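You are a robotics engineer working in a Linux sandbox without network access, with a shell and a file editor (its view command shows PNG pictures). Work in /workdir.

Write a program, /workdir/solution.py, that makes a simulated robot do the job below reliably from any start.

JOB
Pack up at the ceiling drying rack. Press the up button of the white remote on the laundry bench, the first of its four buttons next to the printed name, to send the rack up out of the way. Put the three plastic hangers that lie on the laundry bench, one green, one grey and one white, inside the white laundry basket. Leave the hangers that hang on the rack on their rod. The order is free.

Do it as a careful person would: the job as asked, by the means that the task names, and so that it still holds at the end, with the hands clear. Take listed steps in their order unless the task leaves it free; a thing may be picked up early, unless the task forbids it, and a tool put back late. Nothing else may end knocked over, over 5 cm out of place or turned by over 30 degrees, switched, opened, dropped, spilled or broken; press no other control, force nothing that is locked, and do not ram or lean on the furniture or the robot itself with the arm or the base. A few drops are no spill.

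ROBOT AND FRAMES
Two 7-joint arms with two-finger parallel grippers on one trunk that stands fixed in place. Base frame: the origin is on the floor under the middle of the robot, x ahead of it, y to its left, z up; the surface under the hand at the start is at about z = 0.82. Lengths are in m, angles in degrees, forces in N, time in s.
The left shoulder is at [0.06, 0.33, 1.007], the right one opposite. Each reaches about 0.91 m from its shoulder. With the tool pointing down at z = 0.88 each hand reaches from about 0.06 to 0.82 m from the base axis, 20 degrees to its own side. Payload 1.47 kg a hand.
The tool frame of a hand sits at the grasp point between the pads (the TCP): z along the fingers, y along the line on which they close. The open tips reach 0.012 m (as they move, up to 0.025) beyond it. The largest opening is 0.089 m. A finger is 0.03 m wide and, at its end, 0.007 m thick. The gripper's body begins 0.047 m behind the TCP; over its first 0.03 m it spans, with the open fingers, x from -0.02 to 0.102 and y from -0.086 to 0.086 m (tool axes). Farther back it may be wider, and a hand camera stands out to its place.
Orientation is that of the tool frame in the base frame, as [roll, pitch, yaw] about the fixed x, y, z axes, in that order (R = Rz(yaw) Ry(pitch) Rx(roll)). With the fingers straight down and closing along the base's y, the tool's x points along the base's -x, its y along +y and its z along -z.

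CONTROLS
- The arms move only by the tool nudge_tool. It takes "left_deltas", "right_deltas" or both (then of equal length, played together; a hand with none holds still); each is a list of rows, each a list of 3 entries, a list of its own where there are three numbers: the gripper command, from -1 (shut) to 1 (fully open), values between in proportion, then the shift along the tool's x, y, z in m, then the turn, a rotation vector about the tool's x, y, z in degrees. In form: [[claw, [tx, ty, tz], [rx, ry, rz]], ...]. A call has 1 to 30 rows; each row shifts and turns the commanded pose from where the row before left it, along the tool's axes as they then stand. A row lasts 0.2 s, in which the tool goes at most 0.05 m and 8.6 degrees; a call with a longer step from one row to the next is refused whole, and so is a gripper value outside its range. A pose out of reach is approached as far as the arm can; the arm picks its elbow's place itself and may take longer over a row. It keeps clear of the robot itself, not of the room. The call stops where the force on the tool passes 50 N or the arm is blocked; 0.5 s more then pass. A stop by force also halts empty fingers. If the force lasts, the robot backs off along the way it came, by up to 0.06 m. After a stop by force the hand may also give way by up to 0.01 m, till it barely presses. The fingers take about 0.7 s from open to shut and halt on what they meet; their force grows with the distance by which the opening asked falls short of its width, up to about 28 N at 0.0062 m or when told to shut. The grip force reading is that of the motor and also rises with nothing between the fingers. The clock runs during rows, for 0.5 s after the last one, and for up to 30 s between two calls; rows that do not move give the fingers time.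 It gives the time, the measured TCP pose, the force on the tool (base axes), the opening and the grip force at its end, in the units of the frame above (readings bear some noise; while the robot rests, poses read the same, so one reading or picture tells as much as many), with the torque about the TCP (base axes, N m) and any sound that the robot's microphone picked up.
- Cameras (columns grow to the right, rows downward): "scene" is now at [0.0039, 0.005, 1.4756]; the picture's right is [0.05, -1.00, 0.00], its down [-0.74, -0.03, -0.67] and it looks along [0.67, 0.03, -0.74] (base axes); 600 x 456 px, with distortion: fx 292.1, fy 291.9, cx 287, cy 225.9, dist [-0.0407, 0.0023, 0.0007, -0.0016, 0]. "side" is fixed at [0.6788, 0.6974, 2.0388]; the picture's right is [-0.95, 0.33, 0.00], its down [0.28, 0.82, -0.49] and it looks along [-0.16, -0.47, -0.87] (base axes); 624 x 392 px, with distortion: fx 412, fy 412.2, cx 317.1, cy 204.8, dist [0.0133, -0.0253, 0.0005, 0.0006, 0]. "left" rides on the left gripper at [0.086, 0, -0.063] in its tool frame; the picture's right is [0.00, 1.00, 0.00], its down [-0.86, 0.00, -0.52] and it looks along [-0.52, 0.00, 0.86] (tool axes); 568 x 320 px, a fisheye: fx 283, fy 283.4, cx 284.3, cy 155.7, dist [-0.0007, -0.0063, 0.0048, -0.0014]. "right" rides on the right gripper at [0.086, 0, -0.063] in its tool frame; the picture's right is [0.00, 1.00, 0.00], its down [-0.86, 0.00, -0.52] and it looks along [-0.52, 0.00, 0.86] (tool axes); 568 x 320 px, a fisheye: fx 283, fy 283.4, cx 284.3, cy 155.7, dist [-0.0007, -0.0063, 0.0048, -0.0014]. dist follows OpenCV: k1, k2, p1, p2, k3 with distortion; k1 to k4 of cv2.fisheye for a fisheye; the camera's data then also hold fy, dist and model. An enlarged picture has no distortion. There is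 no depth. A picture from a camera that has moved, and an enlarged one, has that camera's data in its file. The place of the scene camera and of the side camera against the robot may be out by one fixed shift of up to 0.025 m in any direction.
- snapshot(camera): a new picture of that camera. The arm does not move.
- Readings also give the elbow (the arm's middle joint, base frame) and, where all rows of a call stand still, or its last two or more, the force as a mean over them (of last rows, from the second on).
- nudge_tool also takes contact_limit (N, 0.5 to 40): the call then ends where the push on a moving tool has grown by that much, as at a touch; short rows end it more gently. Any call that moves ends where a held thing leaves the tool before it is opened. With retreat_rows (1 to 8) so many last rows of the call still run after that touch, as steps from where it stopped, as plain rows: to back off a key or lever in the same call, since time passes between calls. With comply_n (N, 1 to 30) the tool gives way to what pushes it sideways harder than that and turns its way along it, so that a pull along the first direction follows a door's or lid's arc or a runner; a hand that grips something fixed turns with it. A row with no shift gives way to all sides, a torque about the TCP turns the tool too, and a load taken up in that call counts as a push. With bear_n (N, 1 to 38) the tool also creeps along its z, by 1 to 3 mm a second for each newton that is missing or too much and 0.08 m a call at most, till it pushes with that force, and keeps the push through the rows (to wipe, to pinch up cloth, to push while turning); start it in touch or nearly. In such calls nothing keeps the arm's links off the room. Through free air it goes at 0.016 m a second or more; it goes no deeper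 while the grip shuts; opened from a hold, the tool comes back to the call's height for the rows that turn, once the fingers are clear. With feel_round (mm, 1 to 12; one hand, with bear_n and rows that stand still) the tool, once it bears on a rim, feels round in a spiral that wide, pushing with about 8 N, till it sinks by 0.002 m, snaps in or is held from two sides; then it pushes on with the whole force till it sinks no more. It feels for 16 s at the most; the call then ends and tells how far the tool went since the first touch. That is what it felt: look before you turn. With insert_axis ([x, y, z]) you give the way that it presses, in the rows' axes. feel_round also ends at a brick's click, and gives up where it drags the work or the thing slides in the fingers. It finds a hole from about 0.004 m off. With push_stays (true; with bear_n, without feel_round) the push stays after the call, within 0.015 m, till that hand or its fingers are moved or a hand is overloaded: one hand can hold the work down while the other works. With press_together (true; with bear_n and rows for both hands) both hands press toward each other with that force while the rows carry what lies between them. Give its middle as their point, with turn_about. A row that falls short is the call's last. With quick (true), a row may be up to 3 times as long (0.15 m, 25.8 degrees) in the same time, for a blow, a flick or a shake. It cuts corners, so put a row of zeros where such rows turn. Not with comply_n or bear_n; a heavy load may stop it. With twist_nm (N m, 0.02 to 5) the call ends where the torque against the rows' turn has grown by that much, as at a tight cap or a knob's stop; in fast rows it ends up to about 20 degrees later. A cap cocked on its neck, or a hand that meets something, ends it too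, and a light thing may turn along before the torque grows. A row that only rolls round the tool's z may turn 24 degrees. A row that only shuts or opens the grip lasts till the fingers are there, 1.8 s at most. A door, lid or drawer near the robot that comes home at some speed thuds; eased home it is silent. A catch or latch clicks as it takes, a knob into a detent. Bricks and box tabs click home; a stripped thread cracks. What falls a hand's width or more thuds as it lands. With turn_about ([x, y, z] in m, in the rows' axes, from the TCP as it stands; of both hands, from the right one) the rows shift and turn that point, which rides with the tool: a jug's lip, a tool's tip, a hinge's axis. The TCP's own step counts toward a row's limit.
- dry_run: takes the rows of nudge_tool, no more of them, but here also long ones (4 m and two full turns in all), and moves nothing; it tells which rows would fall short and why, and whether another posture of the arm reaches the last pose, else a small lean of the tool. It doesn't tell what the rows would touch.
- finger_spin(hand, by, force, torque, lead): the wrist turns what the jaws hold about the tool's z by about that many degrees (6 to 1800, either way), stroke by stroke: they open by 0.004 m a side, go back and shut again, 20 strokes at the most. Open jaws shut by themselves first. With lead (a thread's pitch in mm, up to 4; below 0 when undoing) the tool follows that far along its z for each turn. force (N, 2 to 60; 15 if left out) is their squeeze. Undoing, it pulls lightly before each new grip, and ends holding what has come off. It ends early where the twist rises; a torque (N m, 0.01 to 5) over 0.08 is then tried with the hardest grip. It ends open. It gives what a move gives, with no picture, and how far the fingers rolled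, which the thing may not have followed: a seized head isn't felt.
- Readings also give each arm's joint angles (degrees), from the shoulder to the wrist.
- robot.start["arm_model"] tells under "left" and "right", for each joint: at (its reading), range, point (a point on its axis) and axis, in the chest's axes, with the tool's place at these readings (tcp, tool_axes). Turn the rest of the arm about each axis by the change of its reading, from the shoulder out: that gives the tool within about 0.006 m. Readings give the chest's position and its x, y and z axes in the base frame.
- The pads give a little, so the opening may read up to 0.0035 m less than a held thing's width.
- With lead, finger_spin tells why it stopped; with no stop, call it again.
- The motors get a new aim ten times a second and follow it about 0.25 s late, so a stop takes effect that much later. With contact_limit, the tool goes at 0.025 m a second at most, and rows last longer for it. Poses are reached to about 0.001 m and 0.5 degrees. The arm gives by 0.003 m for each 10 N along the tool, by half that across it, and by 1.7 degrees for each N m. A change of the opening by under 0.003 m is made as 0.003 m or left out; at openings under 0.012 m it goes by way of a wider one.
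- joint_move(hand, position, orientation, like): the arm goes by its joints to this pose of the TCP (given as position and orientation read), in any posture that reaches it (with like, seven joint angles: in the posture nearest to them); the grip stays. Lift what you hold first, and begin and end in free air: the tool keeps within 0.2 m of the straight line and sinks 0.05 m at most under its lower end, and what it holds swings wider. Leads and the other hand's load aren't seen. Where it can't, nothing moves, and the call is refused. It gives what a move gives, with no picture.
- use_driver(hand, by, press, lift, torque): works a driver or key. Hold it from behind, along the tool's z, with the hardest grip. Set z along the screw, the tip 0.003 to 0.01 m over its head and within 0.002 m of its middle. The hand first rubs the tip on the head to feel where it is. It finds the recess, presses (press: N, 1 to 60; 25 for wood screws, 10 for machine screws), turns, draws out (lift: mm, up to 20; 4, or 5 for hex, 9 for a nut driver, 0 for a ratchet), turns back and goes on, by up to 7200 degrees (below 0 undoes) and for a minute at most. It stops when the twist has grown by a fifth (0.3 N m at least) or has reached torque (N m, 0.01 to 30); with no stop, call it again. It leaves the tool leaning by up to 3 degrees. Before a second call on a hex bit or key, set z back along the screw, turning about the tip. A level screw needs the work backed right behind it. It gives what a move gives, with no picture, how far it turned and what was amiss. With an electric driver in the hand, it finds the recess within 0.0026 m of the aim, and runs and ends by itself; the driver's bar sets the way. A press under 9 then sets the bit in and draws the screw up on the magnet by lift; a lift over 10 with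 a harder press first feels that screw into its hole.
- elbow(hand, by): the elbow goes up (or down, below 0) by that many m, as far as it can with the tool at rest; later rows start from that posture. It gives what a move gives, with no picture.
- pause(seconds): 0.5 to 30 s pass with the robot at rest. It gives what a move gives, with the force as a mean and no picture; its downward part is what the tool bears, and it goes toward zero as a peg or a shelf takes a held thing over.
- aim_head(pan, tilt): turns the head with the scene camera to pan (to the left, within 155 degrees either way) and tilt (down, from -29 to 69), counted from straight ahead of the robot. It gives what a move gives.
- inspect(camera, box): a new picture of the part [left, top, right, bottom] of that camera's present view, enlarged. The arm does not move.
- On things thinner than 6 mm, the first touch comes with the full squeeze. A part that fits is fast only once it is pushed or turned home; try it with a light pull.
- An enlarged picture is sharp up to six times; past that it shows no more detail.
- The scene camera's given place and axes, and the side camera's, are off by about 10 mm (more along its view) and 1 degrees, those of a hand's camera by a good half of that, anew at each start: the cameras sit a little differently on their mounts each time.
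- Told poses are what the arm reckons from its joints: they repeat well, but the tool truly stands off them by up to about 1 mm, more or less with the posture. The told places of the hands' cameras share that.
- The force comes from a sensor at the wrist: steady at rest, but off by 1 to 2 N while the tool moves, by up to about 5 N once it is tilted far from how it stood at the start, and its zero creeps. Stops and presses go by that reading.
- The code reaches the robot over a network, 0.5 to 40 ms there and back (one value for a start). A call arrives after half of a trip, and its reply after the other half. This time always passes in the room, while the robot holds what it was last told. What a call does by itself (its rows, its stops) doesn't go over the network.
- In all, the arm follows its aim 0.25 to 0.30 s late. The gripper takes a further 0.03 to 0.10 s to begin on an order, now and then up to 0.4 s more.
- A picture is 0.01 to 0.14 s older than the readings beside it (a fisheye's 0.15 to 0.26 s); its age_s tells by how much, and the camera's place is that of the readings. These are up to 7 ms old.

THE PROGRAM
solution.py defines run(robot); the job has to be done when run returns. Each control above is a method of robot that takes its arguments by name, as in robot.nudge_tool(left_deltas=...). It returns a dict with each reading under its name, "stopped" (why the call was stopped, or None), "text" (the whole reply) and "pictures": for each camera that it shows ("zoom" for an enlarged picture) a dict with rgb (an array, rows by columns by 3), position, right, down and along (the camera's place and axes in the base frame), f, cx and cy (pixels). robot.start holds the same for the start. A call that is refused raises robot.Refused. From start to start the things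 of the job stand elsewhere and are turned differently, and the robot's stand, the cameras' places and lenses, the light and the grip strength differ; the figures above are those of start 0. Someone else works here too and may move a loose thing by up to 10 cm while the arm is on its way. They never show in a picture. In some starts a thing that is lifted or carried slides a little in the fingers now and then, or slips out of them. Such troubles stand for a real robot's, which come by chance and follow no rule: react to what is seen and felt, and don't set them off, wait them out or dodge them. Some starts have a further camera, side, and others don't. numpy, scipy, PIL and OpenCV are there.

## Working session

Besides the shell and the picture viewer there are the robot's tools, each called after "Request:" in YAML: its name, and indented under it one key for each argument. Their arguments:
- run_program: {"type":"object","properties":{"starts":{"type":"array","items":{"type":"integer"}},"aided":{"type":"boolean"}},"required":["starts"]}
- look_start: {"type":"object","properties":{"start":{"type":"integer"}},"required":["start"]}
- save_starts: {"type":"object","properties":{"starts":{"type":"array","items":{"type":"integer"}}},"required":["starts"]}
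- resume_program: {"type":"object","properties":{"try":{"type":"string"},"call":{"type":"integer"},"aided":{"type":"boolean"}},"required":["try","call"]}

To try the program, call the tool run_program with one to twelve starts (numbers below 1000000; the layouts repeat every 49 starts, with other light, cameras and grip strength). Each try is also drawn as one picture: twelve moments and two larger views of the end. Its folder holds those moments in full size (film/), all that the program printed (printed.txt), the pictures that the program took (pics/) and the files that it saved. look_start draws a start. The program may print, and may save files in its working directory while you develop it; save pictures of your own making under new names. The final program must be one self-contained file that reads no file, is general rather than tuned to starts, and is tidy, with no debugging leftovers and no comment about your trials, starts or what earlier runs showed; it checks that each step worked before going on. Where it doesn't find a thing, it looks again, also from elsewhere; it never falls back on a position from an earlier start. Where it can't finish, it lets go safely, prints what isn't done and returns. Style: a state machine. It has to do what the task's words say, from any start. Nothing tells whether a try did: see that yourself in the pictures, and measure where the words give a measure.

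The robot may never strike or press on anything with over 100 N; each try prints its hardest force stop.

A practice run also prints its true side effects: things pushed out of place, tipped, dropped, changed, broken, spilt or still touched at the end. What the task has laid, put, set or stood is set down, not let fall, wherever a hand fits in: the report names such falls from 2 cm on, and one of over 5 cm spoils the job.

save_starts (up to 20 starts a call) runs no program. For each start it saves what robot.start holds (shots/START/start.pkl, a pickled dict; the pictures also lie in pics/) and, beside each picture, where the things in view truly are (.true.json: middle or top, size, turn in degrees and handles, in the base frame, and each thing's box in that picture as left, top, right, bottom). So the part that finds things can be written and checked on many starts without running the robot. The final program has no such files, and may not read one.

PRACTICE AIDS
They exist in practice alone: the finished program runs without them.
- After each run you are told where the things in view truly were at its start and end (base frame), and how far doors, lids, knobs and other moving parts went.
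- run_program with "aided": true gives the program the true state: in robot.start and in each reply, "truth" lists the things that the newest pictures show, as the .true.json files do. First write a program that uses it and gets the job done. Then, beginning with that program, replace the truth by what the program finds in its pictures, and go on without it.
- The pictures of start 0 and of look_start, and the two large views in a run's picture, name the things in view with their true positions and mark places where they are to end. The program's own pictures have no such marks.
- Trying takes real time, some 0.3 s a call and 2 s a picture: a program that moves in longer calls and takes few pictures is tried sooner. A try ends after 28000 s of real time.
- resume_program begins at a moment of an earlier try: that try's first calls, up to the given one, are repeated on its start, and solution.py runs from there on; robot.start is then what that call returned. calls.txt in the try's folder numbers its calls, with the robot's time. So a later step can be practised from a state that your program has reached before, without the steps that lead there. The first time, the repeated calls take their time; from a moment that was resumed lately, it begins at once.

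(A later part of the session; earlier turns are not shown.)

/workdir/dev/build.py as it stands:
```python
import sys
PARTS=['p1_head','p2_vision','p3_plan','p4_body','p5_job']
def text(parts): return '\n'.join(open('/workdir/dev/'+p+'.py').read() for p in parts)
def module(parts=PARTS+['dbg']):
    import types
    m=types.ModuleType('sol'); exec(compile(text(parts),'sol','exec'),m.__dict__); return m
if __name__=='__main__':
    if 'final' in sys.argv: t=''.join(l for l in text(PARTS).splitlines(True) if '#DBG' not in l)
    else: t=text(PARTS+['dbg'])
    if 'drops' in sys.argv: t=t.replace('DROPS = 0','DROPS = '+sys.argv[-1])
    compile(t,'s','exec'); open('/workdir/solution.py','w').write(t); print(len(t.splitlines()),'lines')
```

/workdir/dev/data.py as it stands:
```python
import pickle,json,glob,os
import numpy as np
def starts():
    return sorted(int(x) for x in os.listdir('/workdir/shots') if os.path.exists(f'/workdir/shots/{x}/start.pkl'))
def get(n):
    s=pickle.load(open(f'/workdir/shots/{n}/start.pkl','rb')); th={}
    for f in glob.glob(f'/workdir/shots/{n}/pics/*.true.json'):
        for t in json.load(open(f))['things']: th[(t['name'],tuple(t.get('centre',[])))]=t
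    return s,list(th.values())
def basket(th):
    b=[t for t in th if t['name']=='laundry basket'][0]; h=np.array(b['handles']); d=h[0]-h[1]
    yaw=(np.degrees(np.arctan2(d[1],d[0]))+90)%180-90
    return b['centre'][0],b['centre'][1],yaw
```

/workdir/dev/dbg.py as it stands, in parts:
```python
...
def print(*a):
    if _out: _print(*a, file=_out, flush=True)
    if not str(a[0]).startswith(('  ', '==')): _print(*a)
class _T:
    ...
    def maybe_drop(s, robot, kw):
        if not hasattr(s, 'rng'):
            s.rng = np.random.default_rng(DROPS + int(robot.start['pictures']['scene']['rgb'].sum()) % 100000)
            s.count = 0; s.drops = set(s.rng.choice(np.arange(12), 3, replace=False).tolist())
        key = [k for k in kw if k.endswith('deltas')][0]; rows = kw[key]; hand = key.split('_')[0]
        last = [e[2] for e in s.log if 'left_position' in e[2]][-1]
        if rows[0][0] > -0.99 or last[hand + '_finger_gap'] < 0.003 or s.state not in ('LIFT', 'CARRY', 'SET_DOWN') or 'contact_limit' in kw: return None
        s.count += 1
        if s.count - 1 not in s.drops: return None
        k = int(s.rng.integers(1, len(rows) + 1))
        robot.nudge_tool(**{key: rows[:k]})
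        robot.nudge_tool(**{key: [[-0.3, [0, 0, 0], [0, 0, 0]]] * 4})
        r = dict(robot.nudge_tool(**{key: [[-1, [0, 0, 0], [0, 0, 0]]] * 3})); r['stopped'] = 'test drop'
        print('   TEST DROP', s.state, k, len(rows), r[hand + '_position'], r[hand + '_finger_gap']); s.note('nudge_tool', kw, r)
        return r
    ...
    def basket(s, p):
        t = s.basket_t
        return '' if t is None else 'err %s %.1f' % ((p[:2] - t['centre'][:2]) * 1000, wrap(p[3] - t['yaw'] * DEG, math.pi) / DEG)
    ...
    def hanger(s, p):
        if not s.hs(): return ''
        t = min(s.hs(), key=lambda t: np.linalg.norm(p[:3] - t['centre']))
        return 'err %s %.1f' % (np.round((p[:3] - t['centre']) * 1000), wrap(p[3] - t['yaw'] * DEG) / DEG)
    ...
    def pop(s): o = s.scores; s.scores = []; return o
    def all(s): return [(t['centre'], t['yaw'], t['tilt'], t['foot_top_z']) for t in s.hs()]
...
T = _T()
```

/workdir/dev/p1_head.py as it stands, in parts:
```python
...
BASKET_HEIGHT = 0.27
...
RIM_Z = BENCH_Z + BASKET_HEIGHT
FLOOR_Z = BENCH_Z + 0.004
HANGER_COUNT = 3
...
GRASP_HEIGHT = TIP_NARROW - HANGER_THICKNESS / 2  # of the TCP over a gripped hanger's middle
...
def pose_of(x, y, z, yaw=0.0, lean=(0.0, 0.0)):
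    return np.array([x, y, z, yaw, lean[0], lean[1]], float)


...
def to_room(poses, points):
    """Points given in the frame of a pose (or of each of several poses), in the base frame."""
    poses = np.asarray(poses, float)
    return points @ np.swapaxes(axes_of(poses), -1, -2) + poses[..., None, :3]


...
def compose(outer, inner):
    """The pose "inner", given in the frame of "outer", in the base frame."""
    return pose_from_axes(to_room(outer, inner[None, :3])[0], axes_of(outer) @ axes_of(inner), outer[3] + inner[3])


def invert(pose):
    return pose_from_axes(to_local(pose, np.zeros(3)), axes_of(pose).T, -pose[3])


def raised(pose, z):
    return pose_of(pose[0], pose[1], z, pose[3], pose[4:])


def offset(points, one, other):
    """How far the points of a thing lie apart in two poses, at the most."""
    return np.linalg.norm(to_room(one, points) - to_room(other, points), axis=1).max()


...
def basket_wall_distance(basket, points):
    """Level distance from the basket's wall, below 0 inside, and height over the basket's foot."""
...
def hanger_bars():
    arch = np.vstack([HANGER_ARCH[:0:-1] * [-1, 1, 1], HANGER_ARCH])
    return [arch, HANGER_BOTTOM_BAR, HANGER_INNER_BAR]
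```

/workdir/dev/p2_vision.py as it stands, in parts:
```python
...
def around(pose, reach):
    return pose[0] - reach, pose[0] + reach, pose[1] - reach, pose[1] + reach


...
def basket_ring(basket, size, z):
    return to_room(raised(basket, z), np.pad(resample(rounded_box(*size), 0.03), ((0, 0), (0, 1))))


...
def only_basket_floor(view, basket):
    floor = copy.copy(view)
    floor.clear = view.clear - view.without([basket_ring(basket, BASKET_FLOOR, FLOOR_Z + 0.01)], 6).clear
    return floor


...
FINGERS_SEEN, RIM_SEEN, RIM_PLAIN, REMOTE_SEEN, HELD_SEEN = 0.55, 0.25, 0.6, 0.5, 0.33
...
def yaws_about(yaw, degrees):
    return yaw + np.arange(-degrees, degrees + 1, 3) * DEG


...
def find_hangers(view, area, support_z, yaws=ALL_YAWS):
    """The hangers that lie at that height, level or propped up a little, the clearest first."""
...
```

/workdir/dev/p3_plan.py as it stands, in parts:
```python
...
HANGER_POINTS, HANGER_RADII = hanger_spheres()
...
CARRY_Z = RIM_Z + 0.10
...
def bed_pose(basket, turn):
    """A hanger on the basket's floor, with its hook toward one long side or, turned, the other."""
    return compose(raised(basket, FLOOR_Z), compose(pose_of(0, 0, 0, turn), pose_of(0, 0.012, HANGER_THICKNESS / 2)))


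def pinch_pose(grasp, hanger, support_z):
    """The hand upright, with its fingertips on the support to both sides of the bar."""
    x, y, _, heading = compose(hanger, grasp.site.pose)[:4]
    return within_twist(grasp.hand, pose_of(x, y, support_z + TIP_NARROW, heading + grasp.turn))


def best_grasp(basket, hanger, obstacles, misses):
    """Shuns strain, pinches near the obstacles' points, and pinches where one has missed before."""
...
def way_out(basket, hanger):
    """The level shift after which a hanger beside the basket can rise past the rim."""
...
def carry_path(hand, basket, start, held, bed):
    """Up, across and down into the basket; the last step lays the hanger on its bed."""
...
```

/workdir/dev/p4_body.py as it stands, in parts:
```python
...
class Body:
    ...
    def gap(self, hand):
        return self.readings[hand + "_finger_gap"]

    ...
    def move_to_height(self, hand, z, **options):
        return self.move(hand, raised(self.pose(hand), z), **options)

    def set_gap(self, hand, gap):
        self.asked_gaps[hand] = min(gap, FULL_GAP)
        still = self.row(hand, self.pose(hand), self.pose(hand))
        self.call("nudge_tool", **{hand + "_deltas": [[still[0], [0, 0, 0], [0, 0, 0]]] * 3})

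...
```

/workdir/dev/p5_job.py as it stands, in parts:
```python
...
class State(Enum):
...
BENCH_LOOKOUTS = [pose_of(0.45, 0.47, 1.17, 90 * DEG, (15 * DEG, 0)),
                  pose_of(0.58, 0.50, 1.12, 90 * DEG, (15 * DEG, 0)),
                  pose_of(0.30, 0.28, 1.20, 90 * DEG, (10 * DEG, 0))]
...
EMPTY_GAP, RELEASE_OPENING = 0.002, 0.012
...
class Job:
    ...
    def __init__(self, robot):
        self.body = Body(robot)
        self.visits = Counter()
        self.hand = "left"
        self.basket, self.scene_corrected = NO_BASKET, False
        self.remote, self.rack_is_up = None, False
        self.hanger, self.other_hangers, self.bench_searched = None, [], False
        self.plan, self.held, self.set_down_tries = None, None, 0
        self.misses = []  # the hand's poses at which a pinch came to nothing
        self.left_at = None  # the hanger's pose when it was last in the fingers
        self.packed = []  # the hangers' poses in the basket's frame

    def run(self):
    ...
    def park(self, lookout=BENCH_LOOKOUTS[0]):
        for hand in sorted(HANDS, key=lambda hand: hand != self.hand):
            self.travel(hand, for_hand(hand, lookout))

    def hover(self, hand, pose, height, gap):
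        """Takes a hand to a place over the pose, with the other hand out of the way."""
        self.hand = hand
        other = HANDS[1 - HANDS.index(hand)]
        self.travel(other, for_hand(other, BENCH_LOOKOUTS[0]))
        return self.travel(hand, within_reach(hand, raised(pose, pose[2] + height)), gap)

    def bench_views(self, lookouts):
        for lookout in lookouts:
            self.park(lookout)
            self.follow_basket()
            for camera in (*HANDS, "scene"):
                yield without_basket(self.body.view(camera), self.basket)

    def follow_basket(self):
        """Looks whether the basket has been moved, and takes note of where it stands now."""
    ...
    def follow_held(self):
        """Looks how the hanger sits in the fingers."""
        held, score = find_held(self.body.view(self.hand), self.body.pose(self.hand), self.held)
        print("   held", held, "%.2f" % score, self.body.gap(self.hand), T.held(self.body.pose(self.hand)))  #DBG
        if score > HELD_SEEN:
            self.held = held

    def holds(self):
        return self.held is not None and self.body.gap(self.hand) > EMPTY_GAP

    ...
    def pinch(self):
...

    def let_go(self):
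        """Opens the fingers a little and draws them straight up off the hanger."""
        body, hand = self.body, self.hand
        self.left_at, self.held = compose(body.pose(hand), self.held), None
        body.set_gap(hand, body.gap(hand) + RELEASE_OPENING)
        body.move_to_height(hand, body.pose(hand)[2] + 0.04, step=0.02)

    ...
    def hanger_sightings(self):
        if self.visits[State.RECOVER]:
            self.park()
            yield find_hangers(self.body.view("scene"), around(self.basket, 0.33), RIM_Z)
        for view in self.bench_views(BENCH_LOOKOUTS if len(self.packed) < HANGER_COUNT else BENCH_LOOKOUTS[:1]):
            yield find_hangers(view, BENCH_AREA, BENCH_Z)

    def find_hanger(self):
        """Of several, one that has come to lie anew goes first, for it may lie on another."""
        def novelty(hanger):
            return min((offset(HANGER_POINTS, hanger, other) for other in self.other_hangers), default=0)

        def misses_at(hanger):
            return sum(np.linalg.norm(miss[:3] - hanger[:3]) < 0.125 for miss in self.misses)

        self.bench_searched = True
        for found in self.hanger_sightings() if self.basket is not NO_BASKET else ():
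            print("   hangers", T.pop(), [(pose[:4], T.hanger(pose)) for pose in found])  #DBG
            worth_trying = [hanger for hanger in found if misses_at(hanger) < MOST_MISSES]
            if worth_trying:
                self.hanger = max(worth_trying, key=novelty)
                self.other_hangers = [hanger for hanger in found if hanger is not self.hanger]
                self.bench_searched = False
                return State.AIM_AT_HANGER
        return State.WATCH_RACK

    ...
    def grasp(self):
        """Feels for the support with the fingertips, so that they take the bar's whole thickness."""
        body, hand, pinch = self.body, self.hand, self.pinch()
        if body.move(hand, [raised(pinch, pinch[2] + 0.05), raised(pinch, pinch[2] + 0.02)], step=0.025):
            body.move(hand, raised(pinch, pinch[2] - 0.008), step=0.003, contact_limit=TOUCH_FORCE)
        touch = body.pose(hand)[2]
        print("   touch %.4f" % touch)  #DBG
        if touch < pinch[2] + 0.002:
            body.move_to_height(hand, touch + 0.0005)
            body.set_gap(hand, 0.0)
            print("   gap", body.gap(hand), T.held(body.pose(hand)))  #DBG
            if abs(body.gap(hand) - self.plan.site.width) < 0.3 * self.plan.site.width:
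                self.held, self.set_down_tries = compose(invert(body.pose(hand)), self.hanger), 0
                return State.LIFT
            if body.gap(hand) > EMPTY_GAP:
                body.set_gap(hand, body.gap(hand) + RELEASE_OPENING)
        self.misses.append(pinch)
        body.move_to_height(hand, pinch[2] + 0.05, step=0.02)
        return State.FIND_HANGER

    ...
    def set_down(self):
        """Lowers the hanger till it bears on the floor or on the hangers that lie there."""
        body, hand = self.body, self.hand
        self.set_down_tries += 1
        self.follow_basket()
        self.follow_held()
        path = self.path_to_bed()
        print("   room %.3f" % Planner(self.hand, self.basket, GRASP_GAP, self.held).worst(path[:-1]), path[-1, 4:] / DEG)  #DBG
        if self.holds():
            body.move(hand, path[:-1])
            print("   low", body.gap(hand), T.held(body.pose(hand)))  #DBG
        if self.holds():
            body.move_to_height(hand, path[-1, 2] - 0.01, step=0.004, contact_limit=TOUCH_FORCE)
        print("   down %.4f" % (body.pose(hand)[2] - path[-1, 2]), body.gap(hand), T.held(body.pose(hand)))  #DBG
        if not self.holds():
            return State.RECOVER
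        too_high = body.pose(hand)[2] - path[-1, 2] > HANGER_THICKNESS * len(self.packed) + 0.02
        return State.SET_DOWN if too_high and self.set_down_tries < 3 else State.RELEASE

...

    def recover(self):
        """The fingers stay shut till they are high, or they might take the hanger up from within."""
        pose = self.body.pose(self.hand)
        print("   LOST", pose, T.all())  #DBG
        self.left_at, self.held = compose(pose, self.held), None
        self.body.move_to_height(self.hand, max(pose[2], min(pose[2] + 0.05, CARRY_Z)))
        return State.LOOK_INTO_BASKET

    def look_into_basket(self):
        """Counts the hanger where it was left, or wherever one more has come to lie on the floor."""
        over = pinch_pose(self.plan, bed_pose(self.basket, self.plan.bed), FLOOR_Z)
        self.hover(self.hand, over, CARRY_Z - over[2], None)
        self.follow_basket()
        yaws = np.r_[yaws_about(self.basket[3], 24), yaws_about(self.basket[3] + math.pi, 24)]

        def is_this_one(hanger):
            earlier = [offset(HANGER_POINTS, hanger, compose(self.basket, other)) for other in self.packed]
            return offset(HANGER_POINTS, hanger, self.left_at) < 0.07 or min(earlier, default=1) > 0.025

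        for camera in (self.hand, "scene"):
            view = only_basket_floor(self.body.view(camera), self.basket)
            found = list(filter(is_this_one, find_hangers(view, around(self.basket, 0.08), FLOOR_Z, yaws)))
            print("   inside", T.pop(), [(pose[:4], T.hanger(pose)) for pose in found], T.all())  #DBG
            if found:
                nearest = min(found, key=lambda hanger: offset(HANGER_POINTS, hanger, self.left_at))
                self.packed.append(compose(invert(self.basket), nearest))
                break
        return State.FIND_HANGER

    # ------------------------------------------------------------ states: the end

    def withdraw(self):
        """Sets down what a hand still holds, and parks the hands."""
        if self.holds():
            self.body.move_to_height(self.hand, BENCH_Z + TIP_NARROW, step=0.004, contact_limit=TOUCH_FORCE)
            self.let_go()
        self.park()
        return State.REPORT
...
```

```bash
cd /workdir/dev; python - <<'E'
def sub(f,a,b):
    t=open(f).read(); assert t.count(a)==1,(f,a,t.count(a))
    open(f,'w').write(t.replace(a,b))
f='p5_job.py'
sub(f,'''        self.left_at = None  # the hanger's pose when it was last in the fingers
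        self.packed = []  # the hangers' poses in the basket's frame
''','''        self.laid_at = None  # where the hanger was let go; None if it slipped out
        self.packed = 0
''')
sub(f,'''        """Looks how the hanger sits in the fingers."""''','''        """Looks how the hanger sits in the fingers. Tells whether it was seen there."""''')
sub(f,'''        if score > HELD_SEEN:
            self.held = held
''','''        if score > HELD_SEEN:
            self.held = held
        return score > HELD_SEEN
''')
sub(f,'self.left_at, self.held = compose(body.pose(hand), self.held), None','self.laid_at, self.held = compose(body.pose(hand), self.held), None')
sub(f,'''        if self.visits[State.RECOVER]:
            self.park()
            yield find_hangers(self.body.view("scene"), around(self.basket, 0.33), RIM_Z)
        for view in self.bench_views(BENCH_LOOKOUTS if len(self.packed) < HANGER_COUNT else BENCH_LOOKOUTS[:1]):
''','''        slipped = self.visits[State.RECOVER] > 0
        if slipped:
            self.park()
            yield find_hangers(self.body.view("scene"), around(self.basket, 0.33), RIM_Z)
        for view in self.bench_views(BENCH_LOOKOUTS if slipped or self.packed < HANGER_COUNT else BENCH_LOOKOUTS[:1]):
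''')
sub(f,'''            worth_trying = [''','''            self.packed = min(self.packed, max(HANGER_COUNT - len(found), 0))
            worth_trying = [''')
sub(f,'''            if abs(body.gap(hand) - self.plan.site.width) < 0.3 * self.plan.site.width:
                self.held, self.set_down_tries = compose(invert(body.pose(hand)), self.hanger), 0
                return State.LIFT
            if body.gap(hand) > EMPTY_GAP:
                body.set_gap(hand, body.gap(hand) + RELEASE_OPENING)
''','''            level = pose_of(*self.hanger[:2], pinch[2] - GRASP_HEIGHT, self.hanger[3])
            self.held, self.set_down_tries = compose(invert(body.pose(hand)), level), 0
            if abs(body.gap(hand) - self.plan.site.width) < 0.3 * self.plan.site.width and self.follow_held():
                return State.LIFT
            if self.holds():
                self.let_go()
            self.held = None
''')
sub(f,'HANGER_THICKNESS * len(self.packed) + 0.02','HANGER_THICKNESS * self.packed + 0.02')
t=open(f).read(); i=t.index('    def recover('); j=t.index('    # ------------------------------------------------------------ states: the end')
t=t[:i]+'''    def recover(self):
        """The fingers stay shut till they are high, or they might take the hanger up from within."""
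        pose = self.body.pose(self.hand)
        print("   LOST", pose, T.all())  #DBG
        aside, height = basket_wall_distance(self.basket, compose(pose, self.held)[:3])
        self.laid_at, self.held = None, None
        self.body.move_to_height(self.hand, max(pose[2], min(pose[2] + 0.05, CARRY_Z)))
        may_be_inside = aside < (0.05 if height > BASKET_HEIGHT else 0)
        return State.LOOK_INTO_BASKET if may_be_inside else State.FIND_HANGER

    def look_into_basket(self):
        """Counts the hanger if it is seen where it was laid or, after a slip, anywhere on the floor."""
        over = pinch_pose(self.plan, bed_pose(self.basket, self.plan.bed), FLOOR_Z)
        self.hover(self.hand, over, CARRY_Z - over[2], None)
        self.follow_basket()
        yaws = np.r_[yaws_about(self.basket[3], 24), yaws_about(self.basket[3] + math.pi, 24)]
        for camera in (self.hand, "scene"):
            view = only_basket_floor(self.body.view(camera), self.basket)
            found = find_hangers(view, around(self.basket, 0.08), FLOOR_Z, yaws)
            print("   inside", T.pop(), [(pose[:4], T.hanger(pose)) for pose in found], T.all())  #DBG
            if any(self.laid_at is None or offset(HANGER_POINTS, hanger, self.laid_at) < 0.07 for hanger in found):
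                self.packed += 1
                break
        return State.FIND_HANGER

'''+t[j:]
t=t.replace('len(self.packed)','self.packed')
open(f,'w').write(t)
sub('dbg.py',"s.drops = set(s.rng.choice(np.arange(12), 3, replace=False).tolist())","s.drops = set(s.rng.choice(np.arange(4), 2, replace=False).tolist())")
sub('dbg.py',"s.state not in ('LIFT', 'CARRY', 'SET_DOWN')","s.state not in ('CARRY',)")
sub('dbg.py',"k = int(s.rng.integers(1, len(rows) + 1))","k = int(s.rng.integers(int(0.3 * len(rows)), int(0.8 * len(rows)) + 1))")
E
python build.py drops 2
```

```text
1273 lines
```

Request:
run_program:
  starts: [36,37,38,39,40,41]
  aided: true

```text
start 36: the program ran to its end; ended at 266 s after 154 calls; force stops 0; side effects: none; picture: runs/018_start36/film.png
truly, at the start (base frame, m): plastic hanger middle [0.449, -0.382, 0.823], turned -86.0 degrees; laundry basket middle [0.478, 0.047, 0.955], turned 5.0 degrees; plastic hanger middle [0.678, -0.355, 0.823], turned -86.0 degrees; plastic hanger middle [0.415, 0.478, 0.823], turned -86.0 degrees
truly, at the end (base frame, m): rack up button middle [0.631, 0.372, 0.836], slid to -0.0 (shut 0.0, open 0.002); plastic hanger middle [0.48, 0.06, 0.84], turned -178.0 degrees; laundry basket middle [0.478, 0.048, 0.955], turned 5.0 degrees; plastic hanger middle [0.485, 0.028, 0.833], turned -172.0 degrees; plastic hanger middle [0.488, 0.034, 0.827], turned 1.0 degrees; rack light button middle [0.556, 0.366, 0.836], slid to -0.0 (shut 0.0, open 0.002); rack down button middle [0.581, 0.368, 0.836], slid to -0.0 (shut 0.0, open 0.002); rack stop button middle [0.606, 0.37, 0.836], slid to -0.0 (shut 0.0, open 0.002); drying rack remote middle [0.597, 0.361, 0.827], turned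 -86.0 degrees; peg jaw middle [0.708, -0.525, 0.825], turned to -0.0 degrees (shut 0.0, open 16.0); clothes peg middle [0.703, -0.532, 0.825], turned -11.0 degrees
truly, parts that move: rack light button slides from 0 (shut) to 2 (open) mm: -0 at the start, -0 to -0 on the way, -0 at the end; rack down button slides from 0 (shut) to 2 (open) mm: -0 at the start, -0 to -0 on the way, -0 at the end; rack stop button slides from 0 (shut) to 2 (open) mm: -0 at the start, -0 to -0 on the way, -0 at the end; peg jaw turns from 0 (shut) to 16 (open) degrees: -0 at the start, -0 to -0 on the way, -0 at the end; rack up button slides from 0 (shut) to 2 (open) mm: -0 at the start, -0 to 1.5 on the way, -0 at the end; fan swing button slides from 0 (shut) to 2 (open) mm: -0 at the start, -0 to -0 on the way, -0 at the end; fan speed button slides from 0 (shut) to 2 (open) mm: -0 at the start, -0 to -0 on the way, -0 at the end; fan remote power button slides from 0 (shut) to 2 (open) mm: -0 at the start, -0 to -0 on the way, -0 at the end
The rack is up and the hangers lie in the basket.

start 37: the program ran to its end; ended at 250 s after 153 calls; force stops 0; side effects: none; picture: runs/018_start37/film.png
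truly, at the start (base frame, m): rack up button middle [0.747, 0.322, 0.836], slid to -0.0 (shut 0.0, open 0.002); plastic hanger middle [0.482, -0.407, 0.823], turned -92.0 degrees; laundry basket middle [0.561, 0.021, 0.955], turned -2.0 degrees; plastic hanger middle [0.712, -0.405, 0.823], turned -92.0 degrees; plastic hanger middle [0.545, 0.452, 0.823], turned -92.0 degrees
truly, at the end (base frame, m): rack up button middle [0.746, 0.322, 0.836], slid to -0.0 (shut 0.0, open 0.002); plastic hanger middle [0.557, 0.052, 0.833], turned -179.0 degrees; laundry basket middle [0.561, 0.021, 0.955], turned -2.0 degrees; plastic hanger middle [0.558, 0.005, 0.84], turned 176.0 degrees; plastic hanger middle [0.556, 0.038, 0.827], turned 0.0 degrees; rack light button middle [0.671, 0.325, 0.836], slid to -0.0 (shut 0.0, open 0.002); rack down button middle [0.696, 0.324, 0.836], slid to -0.0 (shut 0.0, open 0.002)
truly, parts that move: rack up button slides from 0 (shut) to 2 (open) mm: -0 at the start, -0 to 1.5 on the way, -0 at the end; rack down button slides from 0 (shut) to 2 (open) mm: -0 at the start, -0 to -0 on the way, -0 at the end; rack stop button slides from 0 (shut) to 2 (open) mm: -0 at the start, -0 to -0 on the way, -0 at the end; rack light button slides from 0 (shut) to 2 (open) mm: -0 at the start, -0 to -0 on the way, -0 at the end; fan swing button slides from 0 (shut) to 2 (open) mm: -0 at the start, -0 to -0 on the way, -0 at the end; fan speed button slides from 0 (shut) to 2 (open) mm: -0 at the start, -0 to -0 on the way, -0 at the end; fan remote power button slides from 0 (shut) to 2 (open) mm: -0 at the start, -0 to -0 on the way, -0 at the end; peg jaw turns from 0 (shut) to 16 (open) degrees: -0 at the start, -0 to -0 on the way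, -0 at the end
Not done: only 2 of 3 hangers were seen to lie in the basket.

start 38: the program ran to its end; ended at 247 s after 151 calls; force stops 0; side effects: none; picture: runs/018_start38/film.png
truly, at the start (base frame, m): rack up button middle [0.743, 0.295, 0.836], slid to -0.0 (shut 0.0, open 0.002); plastic hanger middle [0.525, -0.449, 0.823], turned -89.0 degrees; laundry basket middle [0.577, -0.017, 0.955], turned 1.0 degrees; plastic hanger middle [0.755, -0.433, 0.823], turned -89.0 degrees; plastic hanger middle [0.533, 0.412, 0.823], turned -89.0 degrees
truly, at the end (base frame, m): rack up button middle [0.743, 0.296, 0.836], slid to -0.0 (shut 0.0, open 0.002); plastic hanger middle [0.574, -0.038, 0.834], turned 179.0 degrees; laundry basket middle [0.577, -0.017, 0.955], turned 1.0 degrees; plastic hanger middle [0.576, -0.052, 0.842], turned 21.0 degrees; plastic hanger middle [0.575, -0.007, 0.827], turned 1.0 degrees; rack light button middle [0.668, 0.294, 0.836], slid to -0.0 (shut 0.0, open 0.002); rack down button middle [0.693, 0.294, 0.836], slid to -0.0 (shut 0.0, open 0.002)
truly, parts that move: rack up button slides from 0 (shut) to 2 (open) mm: -0 at the start, -0 to 1.5 on the way, -0 at the end; rack light button slides from 0 (shut) to 2 (open) mm: -0 at the start, -0 to -0 on the way, -0 at the end; rack down button slides from 0 (shut) to 2 (open) mm: -0 at the start, -0 to -0 on the way, -0 at the end; rack stop button slides from 0 (shut) to 2 (open) mm: -0 at the start, -0 to -0 on the way, -0 at the end; fan swing button slides from 0 (shut) to 2 (open) mm: -0 at the start, -0 to -0 on the way, -0 at the end; fan speed button slides from 0 (shut) to 2 (open) mm: -0 at the start, -0 to -0 on the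 way, -0 at the end; fan remote power button slides from 0 (shut) to 2 (open) mm: -0 at the start, -0 to -0 on the way, -0 at the end; peg jaw turns from 0 (shut) to 16 (open) degrees: -0 at the start, -0 to -0 on the way, -0 at the end
The rack is up and the hangers lie in the basket.

start 39: the program ran to its end; ended at 212 s after 123 calls; force stops 0; side effects: spare hanger is still touched; picture: runs/018_start39/film.png
truly, at the start (base frame, m): plastic hanger middle [0.495, -0.374, 0.823], turned -85.0 degrees; laundry basket middle [0.519, 0.059, 0.955], turned 5.0 degrees; plastic hanger middle [0.723, -0.343, 0.823], turned -85.0 degrees; plastic hanger middle [0.447, 0.485, 0.823], turned -85.0 degrees
truly, at the end (base frame, m): rack up button middle [0.663, 0.383, 0.836], slid to -0.0 (shut 0.0, open 0.002); plastic hanger middle [0.522, 0.066, 0.827], turned -175.0 degrees; laundry basket middle [0.519, 0.059, 0.955], turned 5.0 degrees; plastic hanger middle [0.533, 0.044, 0.834], turned -176.0 degrees; plastic hanger middle [0.102, 0.218, 0.743], turned -103.0 degrees; rack light button middle [0.589, 0.376, 0.836], slid to -0.0 (shut 0.0, open 0.002); rack down button middle [0.613, 0.378, 0.836], slid to -0.0 (shut 0.0, open 0.002); rack stop button middle [0.638, 0.38, 0.836], slid to -0.0 (shut 0.0, open 0.002); drying rack remote middle [0.63, 0.372, 0.827], turned -85.0 degrees
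truly, parts that move: rack up button slides from 0 (shut) to 2 (open) mm: -0 at the start, -0 to 1.5 on the way, -0 at the end; rack stop button slides from 0 (shut) to 2 (open) mm: -0 at the start, -0 to -0 on the way, -0 at the end; rack down button slides from 0 (shut) to 2 (open) mm: -0 at the start, -0 to -0 on the way, -0 at the end; rack light button slides from 0 (shut) to 2 (open) mm: -0 at the start, -0 to -0 on the way, -0 at the end; fan swing button slides from 0 (shut) to 2 (open) mm: -0 at the start, -0 to -0 on the way, -0 at the end; fan speed button slides from 0 (shut) to 2 (open) mm: -0 at the start, -0 to -0 on the way, -0 at the end; fan remote power button slides from 0 (shut) to 2 (open) mm: -0 at the start, -0 to -0 on the way, -0 at the end; peg jaw turns from 0 (shut) to 16 (open) degrees: -0 at the start, -0 to -0 on the way, -0 at the end
Not done: only 1 of 3 hangers were seen to lie in the basket.

start 40: the program ran to its end; ended at 304 s after 180 calls; force stops 0; side effects: none; picture: runs/018_start40/film.png
truly, at the start (base frame, m): rack up button middle [0.761, 0.321, 0.836], slid to -0.0 (shut 0.0, open 0.002); plastic hanger middle [0.501, -0.409, 0.823], turned -92.0 degrees; laundry basket middle [0.577, 0.019, 0.955], turned -2.0 degrees; plastic hanger middle [0.731, -0.406, 0.823], turned -92.0 degrees; plastic hanger middle [0.558, 0.45, 0.823], turned -92.0 degrees
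truly, at the end (base frame, m): rack up button middle [0.758, 0.321, 0.836], slid to -0.0 (shut 0.0, open 0.002); plastic hanger middle [0.582, -0.002, 0.833], turned 176.0 degrees; laundry basket middle [0.577, 0.019, 0.955], turned -2.0 degrees; plastic hanger middle [0.567, 0.048, 0.84], turned -172.0 degrees; plastic hanger middle [0.582, 0.033, 0.827], turned -4.0 degrees; rack light button middle [0.683, 0.324, 0.836], slid to -0.0 (shut 0.0, open 0.002); rack down button middle [0.708, 0.323, 0.836], slid to -0.0 (shut 0.0, open 0.002)
truly, parts that move: rack up button slides from 0 (shut) to 2 (open) mm: -0 at the start, -0 to 1.5 on the way, -0 at the end; rack light button slides from 0 (shut) to 2 (open) mm: -0 at the start, -0 to -0 on the way, -0 at the end; rack down button slides from 0 (shut) to 2 (open) mm: -0 at the start, -0 to -0 on the way, -0 at the end; rack stop button slides from 0 (shut) to 2 (open) mm: -0 at the start, -0 to -0 on the way, -0 at the end; fan swing button slides from 0 (shut) to 2 (open) mm: -0 at the start, -0 to -0 on the way, -0 at the end; fan speed button slides from 0 (shut) to 2 (open) mm: -0 at the start, -0 to -0 on the way, -0 at the end; fan remote power button slides from 0 (shut) to 2 (open) mm: -0 at the start, -0 to -0 on the way, -0 at the end; peg jaw turns from 0 (shut) to 16 (open) degrees: -0 at the start, -0 to -0 on the way, -0 at the end
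The rack is up and the hangers lie in the basket.

start 41: the program ran to its end; ended at 252 s after 155 calls; force stops 0; side effects: none; picture: runs/018_start41/film.png
truly, at the start (base frame, m): rack up button middle [0.745, 0.294, 0.836], slid to -0.0 (shut 0.0, open 0.002); plastic hanger middle [0.523, -0.449, 0.823], turned -89.0 degrees; laundry basket middle [0.577, -0.018, 0.955], turned 1.0 degrees; plastic hanger middle [0.752, -0.434, 0.823], turned -89.0 degrees; plastic hanger middle [0.536, 0.412, 0.823], turned -89.0 degrees
truly, at the end (base frame, m): rack up button middle [0.744, 0.294, 0.836], slid to -0.0 (shut 0.0, open 0.002); plastic hanger middle [0.574, 0.013, 0.833], turned 175.0 degrees; laundry basket middle [0.577, -0.018, 0.955], turned 1.0 degrees; plastic hanger middle [0.573, -0.034, 0.84], turned 0.0 degrees; plastic hanger middle [0.572, 0.001, 0.827], turned 3.0 degrees; rack light button middle [0.669, 0.293, 0.836], slid to -0.0 (shut 0.0, open 0.002)
truly, parts that move: rack up button slides from 0 (shut) to 2 (open) mm: -0 at the start, -0 to 1.1 on the way, -0 at the end; rack light button slides from 0 (shut) to 2 (open) mm: -0 at the start, -0 to -0 on the way, -0 at the end; rack stop button slides from 0 (shut) to 2 (open) mm: -0 at the start, -0 to -0 on the way, -0 at the end; rack down button slides from 0 (shut) to 2 (open) mm: -0 at the start, -0 to -0 on the way, -0 at the end; fan swing button slides from 0 (shut) to 2 (open) mm: -0 at the start, -0 to -0 on the way, -0 at the end; fan speed button slides from 0 (shut) to 2 (open) mm: -0 at the start, -0 to -0 on the way, -0 at the end; fan remote power button slides from 0 (shut) to 2 (open) mm: -0 at the start, -0 to -0 on the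 way, -0 at the end; peg jaw turns from 0 (shut) to 16 (open) degrees: -0 at the start, -0 to -0 on the way, -0 at the end
The rack is up and the hangers lie in the basket.
```

```bash
cd /workdir/runs; for s in 36 37 38 39 40 41; do echo "#### $s"; grep -E "TEST|LOST|SHIFT|MOVED|inside \[\]|touch|heard: [^c]|hangers \[0" 018_start$s/dbg.txt | sed -E 's/array//g; s/ +/ /g' | grep -v "touch 0.84[45]" | grep -E "TEST|LOST|SHIFT|MOVED|touch|heard" | cut -c1-260; done; echo; grep -A1 -h "  gap" 018_*/dbg.txt | grep held | awk '{print $(NF-12)}' | tr '\n' ' '; grep -A1 -h "  gap" 018_*/dbg.txt | grep held | head -8 | cut -c1-170; cd ../dev; cat > t20.py <<'E'
import sys,build,runlib,numpy as np,pickle,cv2
import matplotlib
E
python - <<'E'
import pickle,numpy as np,sys
sys.path.insert(0,'/workdir/dev')
import build; m=build.module()
# hanger-centre trace during CARRY, from the planner
import data,cv2
im=np.full((900,1500,3),255,np.uint8)
def px(p,ox,oy): return (int(ox+250-p[1]*300),int(oy+380-p[0]*330))
for k,n in enumerate([39,36,3,25,22,9]):
    s,th=data.get(n); x,y,yaw=data.basket(th); B=m.pose_of(x,y,m.RIM_Z,yaw*m.DEG); ox,oy=500*(k%3),450*(k//3)
    ring=m.basket_ring(B,m.BASKET_RIM,m.RIM_Z); cv2.polylines(im,[np.int32([px(p,ox,oy) for p in ring])],True,(0,0,0),2)
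    cv2.line(im,px((0.3,0.8),ox,oy),px((0.3,-0.8),ox,oy),(0,160,255)); cv2.putText(im,str(n),(ox+10,oy+30),0,0.8,(0,0,0),2)
    for t in th:
        if t['name']=='plastic hanger' and t['centre'][2]<0.9:
            H=m.pose_of(*t['centre'],t['yaw']*m.DEG); g=m.best_grasp(B,H,np.empty((0,3)),[]); P=m.pinch_pose(g,H,m.BENCH_Z); held=m.compose(m.invert(P),H)
            st=m.raised(P+m.pose_of(*m.way_out(B,H)),P[2]+0.06)
            path=m.carry_path(g.hand,B,st,held,m.bed_pose(B,g.bed))
            C=[m.compose(p,held) for p in path]
            cv2.polylines(im,[np.int32([px(c,ox,oy) for c in C])],False,(0,0,255),2)
            for c in C[::4]:
                for bar in m.hanger_bars()[:2]: cv2.polylines(im,[np.int32([px(p,ox,oy) for p in m.to_room(c,bar*[1,1,0])])],False,(200,120,0),1)
cv2.imwrite('/workdir/dev/m1.png',im)
E
```

```text
#### 36
 TEST DROP CARRY 16 21 [0.5147, 0.1694, 1.1807] 0.0
 LOST [ 0.515 0.169 1.181 -0.23 -0.012 0.01 ] [([0.449, -0.382, 0.823], -86.0, 90, [0.82, 0.826]), ([0.678, -0.355, 0.823], -86.0, 90, [0.82, 0.826]), ([0.488, 0.034, 0.827], 1.0, 90, [0.824, 0.83])]
 TEST DROP CARRY 13 21 [0.4815, -0.1636, 1.1988] 0.0
 LOST [ 0.481 -0.164 1.199 0.44 0.023 0.005] [([0.369, -0.375, 0.823], 150.0, 90, [0.82, 0.826]), ([0.485, 0.028, 0.833], -172.0, 90, [0.83, 0.836]), ([0.488, 0.034, 0.827], 1.0, 90, [0.824, 0.83])]
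#### 37
 [22] SHIFT rack up button [0.748, 0.322, 0.834] [0.746, 0.322, 0.836] None None
 TEST DROP CARRY 16 24 [0.4609, -0.221, 1.1888] 0.0
 LOST [ 0.461 -0.221 1.189 -0.326 0.014 0.014] [([0.558, -0.328, 0.828], 172.0, 90, [0.82, 0.836]), ([0.712, -0.405, 0.823], -92.0, 90, [0.82, 0.826]), ([0.556, 0.038, 0.827], 0.0, 90, [0.824, 0.83])]
 TEST DROP CARRY 9 12 [0.4665, -0.0416, 1.1892] 0.0
 LOST [ 0.467 -0.042 1.189 0.216 0.004 0.006] [([0.557, 0.052, 0.833], -179.0, 90, [0.83, 0.836]), ([0.712, -0.405, 0.823], -92.0, 90, [0.82, 0.826]), ([0.556, 0.039, 0.827], 0.0, 90, [0.824, 0.83])]
#### 38
 TEST DROP CARRY 7 21 [0.6265, -0.2975, 1.1798] 0.0
 LOST [ 0.626 -0.297 1.18 -0.552 0.001 -0.081] [([0.575, -0.038, 0.834], 179.0, 89, [0.829, 0.839]), ([0.713, -0.334, 0.823], -43.0, 90, [0.82, 0.826]), ([0.576, -0.007, 0.827], 1.0, 90, [0.824, 0.83])]
 TEST DROP CARRY 10 14 [0.5342, -0.1246, 1.1888] 0.0
 LOST [ 0.534 -0.125 1.189 0.295 -0.006 -0.005] [([0.574, -0.038, 0.834], 179.0, 89, [0.829, 0.839]), ([0.576, -0.052, 0.842], 21.0, 95, [0.814, 0.869]), ([0.575, -0.007, 0.827], 1.0, 90, [0.824, 0.83])]
#### 39
 TEST DROP CARRY 9 20 [0.4721, 0.3108, 1.1879] 0.0
 LOST [ 0.472 0.311 1.188 -0.799 0.009 0.013] [([0.495, -0.374, 0.823], -85.0, 90, [0.82, 0.826]), ([0.723, -0.343, 0.823], -85.0, 90, [0.82, 0.826]), ([0.292, 0.324, 0.875], -44.0, 113, [0.664, 1.085])]
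 TEST DROP CARRY 17 24 [0.4486, -0.1547, 1.1906] 0.0
 LOST [ 0.449 -0.155 1.191 -0.18 -0.017 -0.006] [([0.522, 0.066, 0.827], -175.0, 90, [0.824, 0.83]), ([0.723, -0.343, 0.823], -85.0, 90, [0.82, 0.826]), ([0.288, 0.316, 0.875], -47.0, 113, [0.664, 1.087])]
 [107 191.7] heard: thud
#### 40
 [22] SHIFT rack up button [0.761, 0.321, 0.834] [0.759, 0.321, 0.836] None None
 TEST DROP CARRY 14 24 [0.5202, 0.3361, 1.1897] 0.0
 LOST [ 0.52 0.336 1.19 0.208 -0.006 0.004] [([0.501, -0.409, 0.823], -92.0, 90, [0.82, 0.826]), ([0.731, -0.406, 0.823], -92.0, 90, [0.82, 0.826]), ([0.608, 0.358, 0.841], -3.0, 84, [0.82, 0.863])]
 TEST DROP CARRY 20 25 [0.5264, -0.1055, 1.1852] 0.0
 LOST [ 0.526 -0.105 1.185 -0.305 0.004 0.002] [([0.582, -0.002, 0.833], 176.0, 90, [0.83, 0.837]), ([0.567, 0.048, 0.84], -172.0, 89, [0.835, 0.845]), ([0.582, 0.033, 0.827], -4.0, 90, [0.824, 0.83])]
 [166] SHIFT rack up button [0.76, 0.321, 0.834] [0.758, 0.321, 0.836] None None
#### 41
 TEST DROP CARRY 19 24 [0.487, -0.1539, 1.1899] 0.0
 LOST [ 0.487 -0.154 1.19 -0.276 0.001 -0.002] [([0.573, 0.013, 0.833], 175.0, 90, [0.83, 0.836]), ([0.752, -0.434, 0.823], -89.0, 90, [0.82, 0.826]), ([0.572, 0.001, 0.827], 3.0, 90, [0.824, 0.83])]
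 TEST DROP CARRY 13 21 [0.5917, -0.236, 1.186] 0.0
 LOST [ 0.592 -0.236 1.186 0.178 -0.004 -0.006] [([0.573, 0.013, 0.833], 175.0, 90, [0.83, 0.836]), ([0.678, -0.324, 0.823], -3.0, 90, [0.82, 0.826]), ([0.572, 0.001, 0.827], 3.0, 90, [0.824, 0.83])]

-0.053] -0.033] ] -0.052] 0.80 0.73 0.74 0.72 0.81 0.63 0.63 0.63 -0.075] 0.66 0.67 0.80 0.71 0.66 0.71 0.71 0.72 0.69 0.81    held [-0.097 -0.005 -0.029  6.598  0.024 -0.053] 0.69 0.0139 true [-0.099  0.002 -0.023] yaw 15 tilt 90 span 0.006
   held [-0.097  0.003 -0.027  2.834 -0.009 -0.033] 0.69 0.0139 true [-0.098 -0.002 -0.023] yaw 164 tilt 90 span 0.006
   held [-0.097  0.003 -0.027  2.831 -0.011 -0.04 ] 0.69 0.0139 true [-0.097 -0.002 -0.023] yaw 164 tilt 90 span 0.006
   held [-0.099 -0.003 -0.032  6.576 -0.005 -0.052] 0.69 0.0139 true [-0.098  0.002 -0.022] yaw -165 tilt 90 span 0.006
   held [ 0.09  -0.    -0.026  5.996 -0.011  0.018] 0.80 0.0139 true [ 0.093  0.002 -0.023] yaw -16 tilt 90 span 0.006
   held [ 0.093 -0.001 -0.023  3.423  0.     0.019] 0.73 0.0139 true [ 0.093 -0.003 -0.022] yaw -165 tilt 90 span 0.007
   held [ 0.097  0.002 -0.016  6.019  0.009 -0.017] 0.74 0.0139 true [ 0.095  0.001 -0.017] yaw 164 tilt 90 span 0.016
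   held [ 0.096 -0.001 -0.023  3.423  0.011  0.009] 0.72 0.0139 true [ 0.095 -0.002 -0.022] yaw -165 tilt 90 span 0.007
```

View /workdir/dev/m1.png

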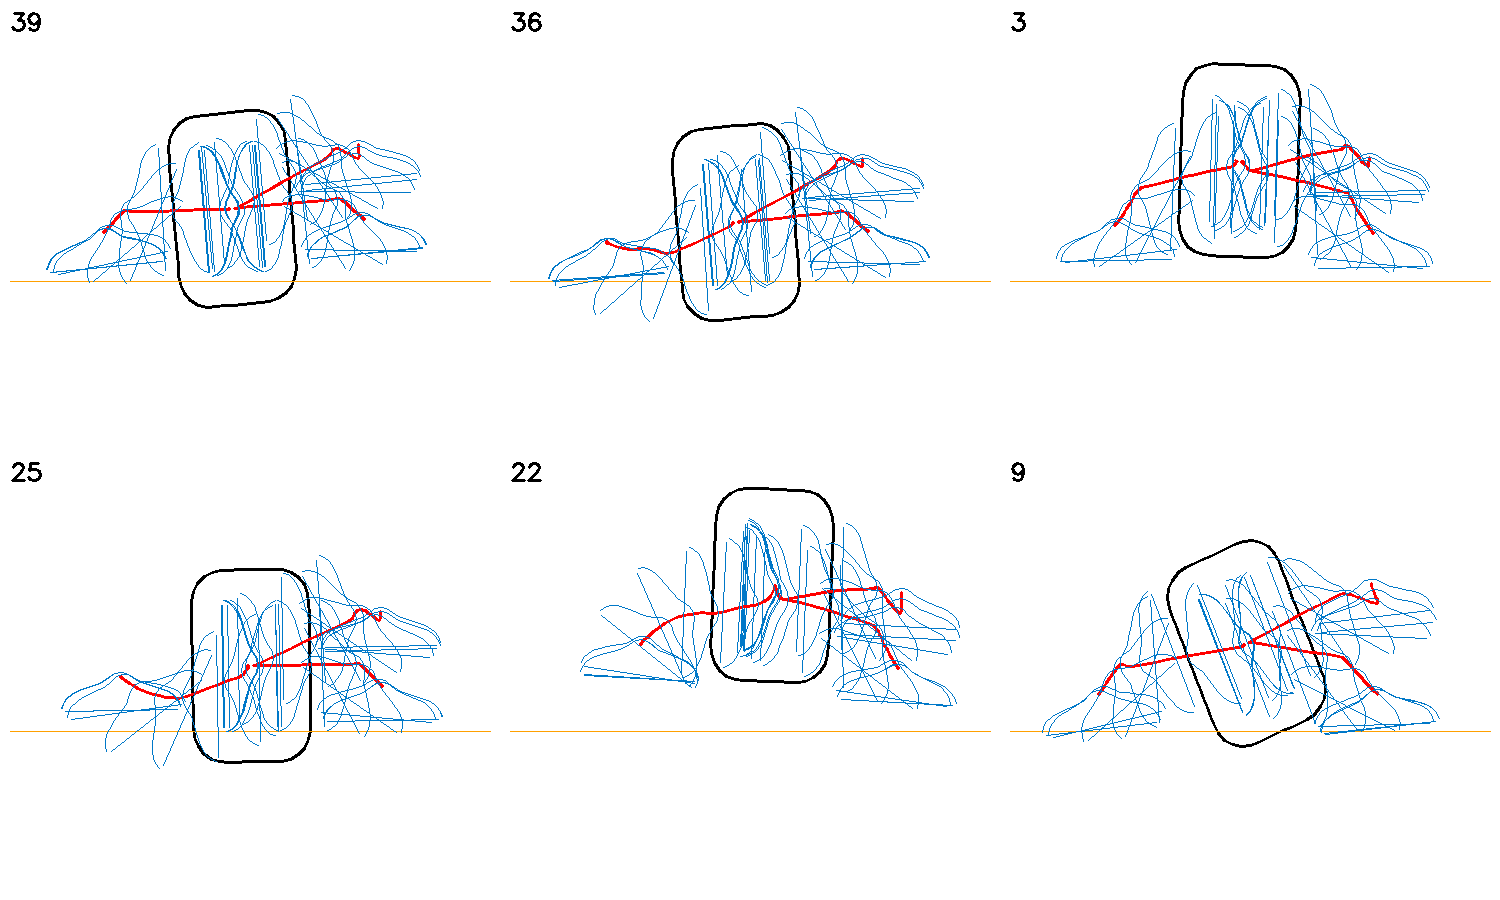

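```bash
cd /workdir/runs; f() { sed -E 's/array//g; s/ +/ /g' | cut -c1-220; }; grep -A9 "TEST DROP CARRY 9 12" 018_start37/dbg.txt | f; grep inside 018_start37/dbg.txt | f; echo; grep -A9 "TEST DROP CARRY 17 24" 018_start39/dbg.txt | f;  grep inside 018_start39/dbg.txt | f; echo; tail -32 018_start40/dbg.txt | f;  grep -h "rod" 018_start40/dbg.txt
```

```text
 TEST DROP CARRY 9 12 [0.4665, -0.0416, 1.1892] 0.0
 move ended right test drop [ 0.467 -0.042 1.189 0.216 0.004 0.006] [0.467 0.007 1.161 0.215 0.003 0.008] 
== 167.0 RECOVER right
 LOST [ 0.467 -0.042 1.189 0.216 0.004 0.006] [([0.557, 0.052, 0.833], -179.0, 90, [0.83, 0.836]), ([0.712, -0.405, 0.823], -92.0, 90, [0.82, 0.826]), ([0.556, 0.039, 0.827], 0.0, 90, [0.824, 0.83])]
== 167.9 LOOK_INTO_BASKET right
 inside [0.22, 0.21, 0.21, 0.19, 0.19, 0.17] [] [([0.557, 0.052, 0.833], -179.0, 90, [0.83, 0.836]), ([0.712, -0.405, 0.823], -92.0, 90, [0.82, 0.826]), ([0.556, 0.039, 0.827], 0.0, 90, [0.824, 0.83])]
 inside [] [] [([0.557, 0.052, 0.833], -179.0, 90, [0.83, 0.836]), ([0.712, -0.405, 0.823], -92.0, 90, [0.82, 0.826]), ([0.556, 0.039, 0.827], 0.0, 90, [0.824, 0.83])]
== 169.3 FIND_HANGER right
 hangers [] []
 hangers [] []
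 inside [0.3, 0.0, 0.0, 0.07, 0.08, 0.12] [(([ 0.555, 0.04 , 0.816, -0.008]), 'err [ -1. 2. -11.] -0.5')] [([0.482, -0.407, 0.823], -92.0, 90, [0.82, 0.826]), ([0.712, -0.405, 0.823], -92.0, 90, [0.82, 0.826]), ([0.556, 
 inside [0.22, 0.21, 0.21, 0.19, 0.19, 0.17] [] [([0.557, 0.052, 0.833], -179.0, 90, [0.83, 0.836]), ([0.712, -0.405, 0.823], -92.0, 90, [0.82, 0.826]), ([0.556, 0.039, 0.827], 0.0, 90, [0.824, 0.83])]
 inside [] [] [([0.557, 0.052, 0.833], -179.0, 90, [0.83, 0.836]), ([0.712, -0.405, 0.823], -92.0, 90, [0.82, 0.826]), ([0.556, 0.039, 0.827], 0.0, 90, [0.824, 0.83])]
 inside [0.31, 0.0, 0.24, 0.04, 0.08, 0.1] [(([0.549, 0.009, 0.827, 3.06 ]), 'err [ -9. 4. -13.] -0.7'), (([ 0.578, -0.055, 0.827, 3.484]), 'err [ 20. -60. -13.] 23.6')] [([0.557, 0.052, 0.833], -179.0, 90, [0.83, 0.836]

 TEST DROP CARRY 17 24 [0.4486, -0.1547, 1.1906] 0.0
 move ended right test drop [ 0.449 -0.155 1.191 -0.18 -0.017 -0.006] [ 0.435 0.065 1.172 -0.186 -0.023 -0.007] 
== 130.6 RECOVER right
 LOST [ 0.449 -0.155 1.191 -0.18 -0.017 -0.006] [([0.522, 0.066, 0.827], -175.0, 90, [0.824, 0.83]), ([0.723, -0.343, 0.823], -85.0, 90, [0.82, 0.826]), ([0.288, 0.316, 0.875], -47.0, 113, [0.664, 1.087])]
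== 131.5 FIND_HANGER right
 hangers [] []
 hangers [] []
 hangers [0.77, 0.0, 0.0, 0.03, 0.09, 0.03] [(([ 0.724, -0.35 , 0.824, 4.808]), 'err [ 1. -7. 1.] 0.5')]
== 135.3 AIM_AT_HANGER right
 site [ 0.094 -0.027] 3.141592653589793 [0.73, 0.0, 0.0] [(([ 0.722, -0.339, 0.833, 4.815, 0.013, -0.064]), 'err [-1. 4. 10.] 0.9')]
 inside [0.43, 0.44, 0.01, 0.0, 0.02, 0.01] [(([0.551, 0.048, 0.829, 3.265]), 'err [18. 4. -5.] 3.1'), (([0.535, 0.065, 0.827, 0.063]), 'err [13. -1. 0.] 178.6')] [([0.522, 0.066, 0.827], -175.0, 90, [0.824, 0.83]), ([0.

== 213.6 FIND_HANGER right
 hangers [] []
 hangers [0.38] []
 hangers [0.38, 0.38, 0.37] []
 hangers [] []
 hangers [0.4, 0.4, 0.4, 0.39, 0.39, 0.39] []
 hangers [] []
 hangers [] []
 hangers [] []
 hangers [] []
 hangers [] []
== 233.8 WATCH_RACK right
 rod -4.2 -4.2
== 250.7 FIND_REMOTE right
 remote [ 0.727 0.312 0.835 -0.037] 0.45 err [ 1.752 -1.863]
 remote [ 0.308 -0.533 0.835 1.553] 0.33 err [-459.511 -819.859]
 remote [ 0.277 -0.169 0.835 4.682] 0.43 err [-474.409 -523.259]
 remote [ 0.724 0.314 0.835 -0.033] 0.82 err [-0.937 1.056]
== 262.3 AIM_AT_BUTTON right
 remote [ 0.725 0.315 0.835 -0.029] 0.77 err [-0.184 1.274]
 remote [ 0.725 0.315 0.835 -0.033] 0.75 err [-0.364 1.09 ]
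== 271.1 PRESS_BUTTON left
 [165 276.1] heard: click
 pressed 0.8604 True
 [166] SHIFT rack up button [0.76, 0.321, 0.834] [0.758, 0.321, 0.836] None None
== 277.2 WATCH_RACK left
 rod 11.4 23.7
 rod 23.7 31.2
 rod 31.2 31.2
== 303.9 WITHDRAW left
== 303.9 REPORT left
The rack is up and the hangers lie in the basket.
   rod 10.9 23.2
   rod 23.2 31.2
   rod 31.2 31.2
   rod -4.2 -4.2
   rod 11.4 23.7
   rod 23.7 31.2
   rod 31.2 31.2
```

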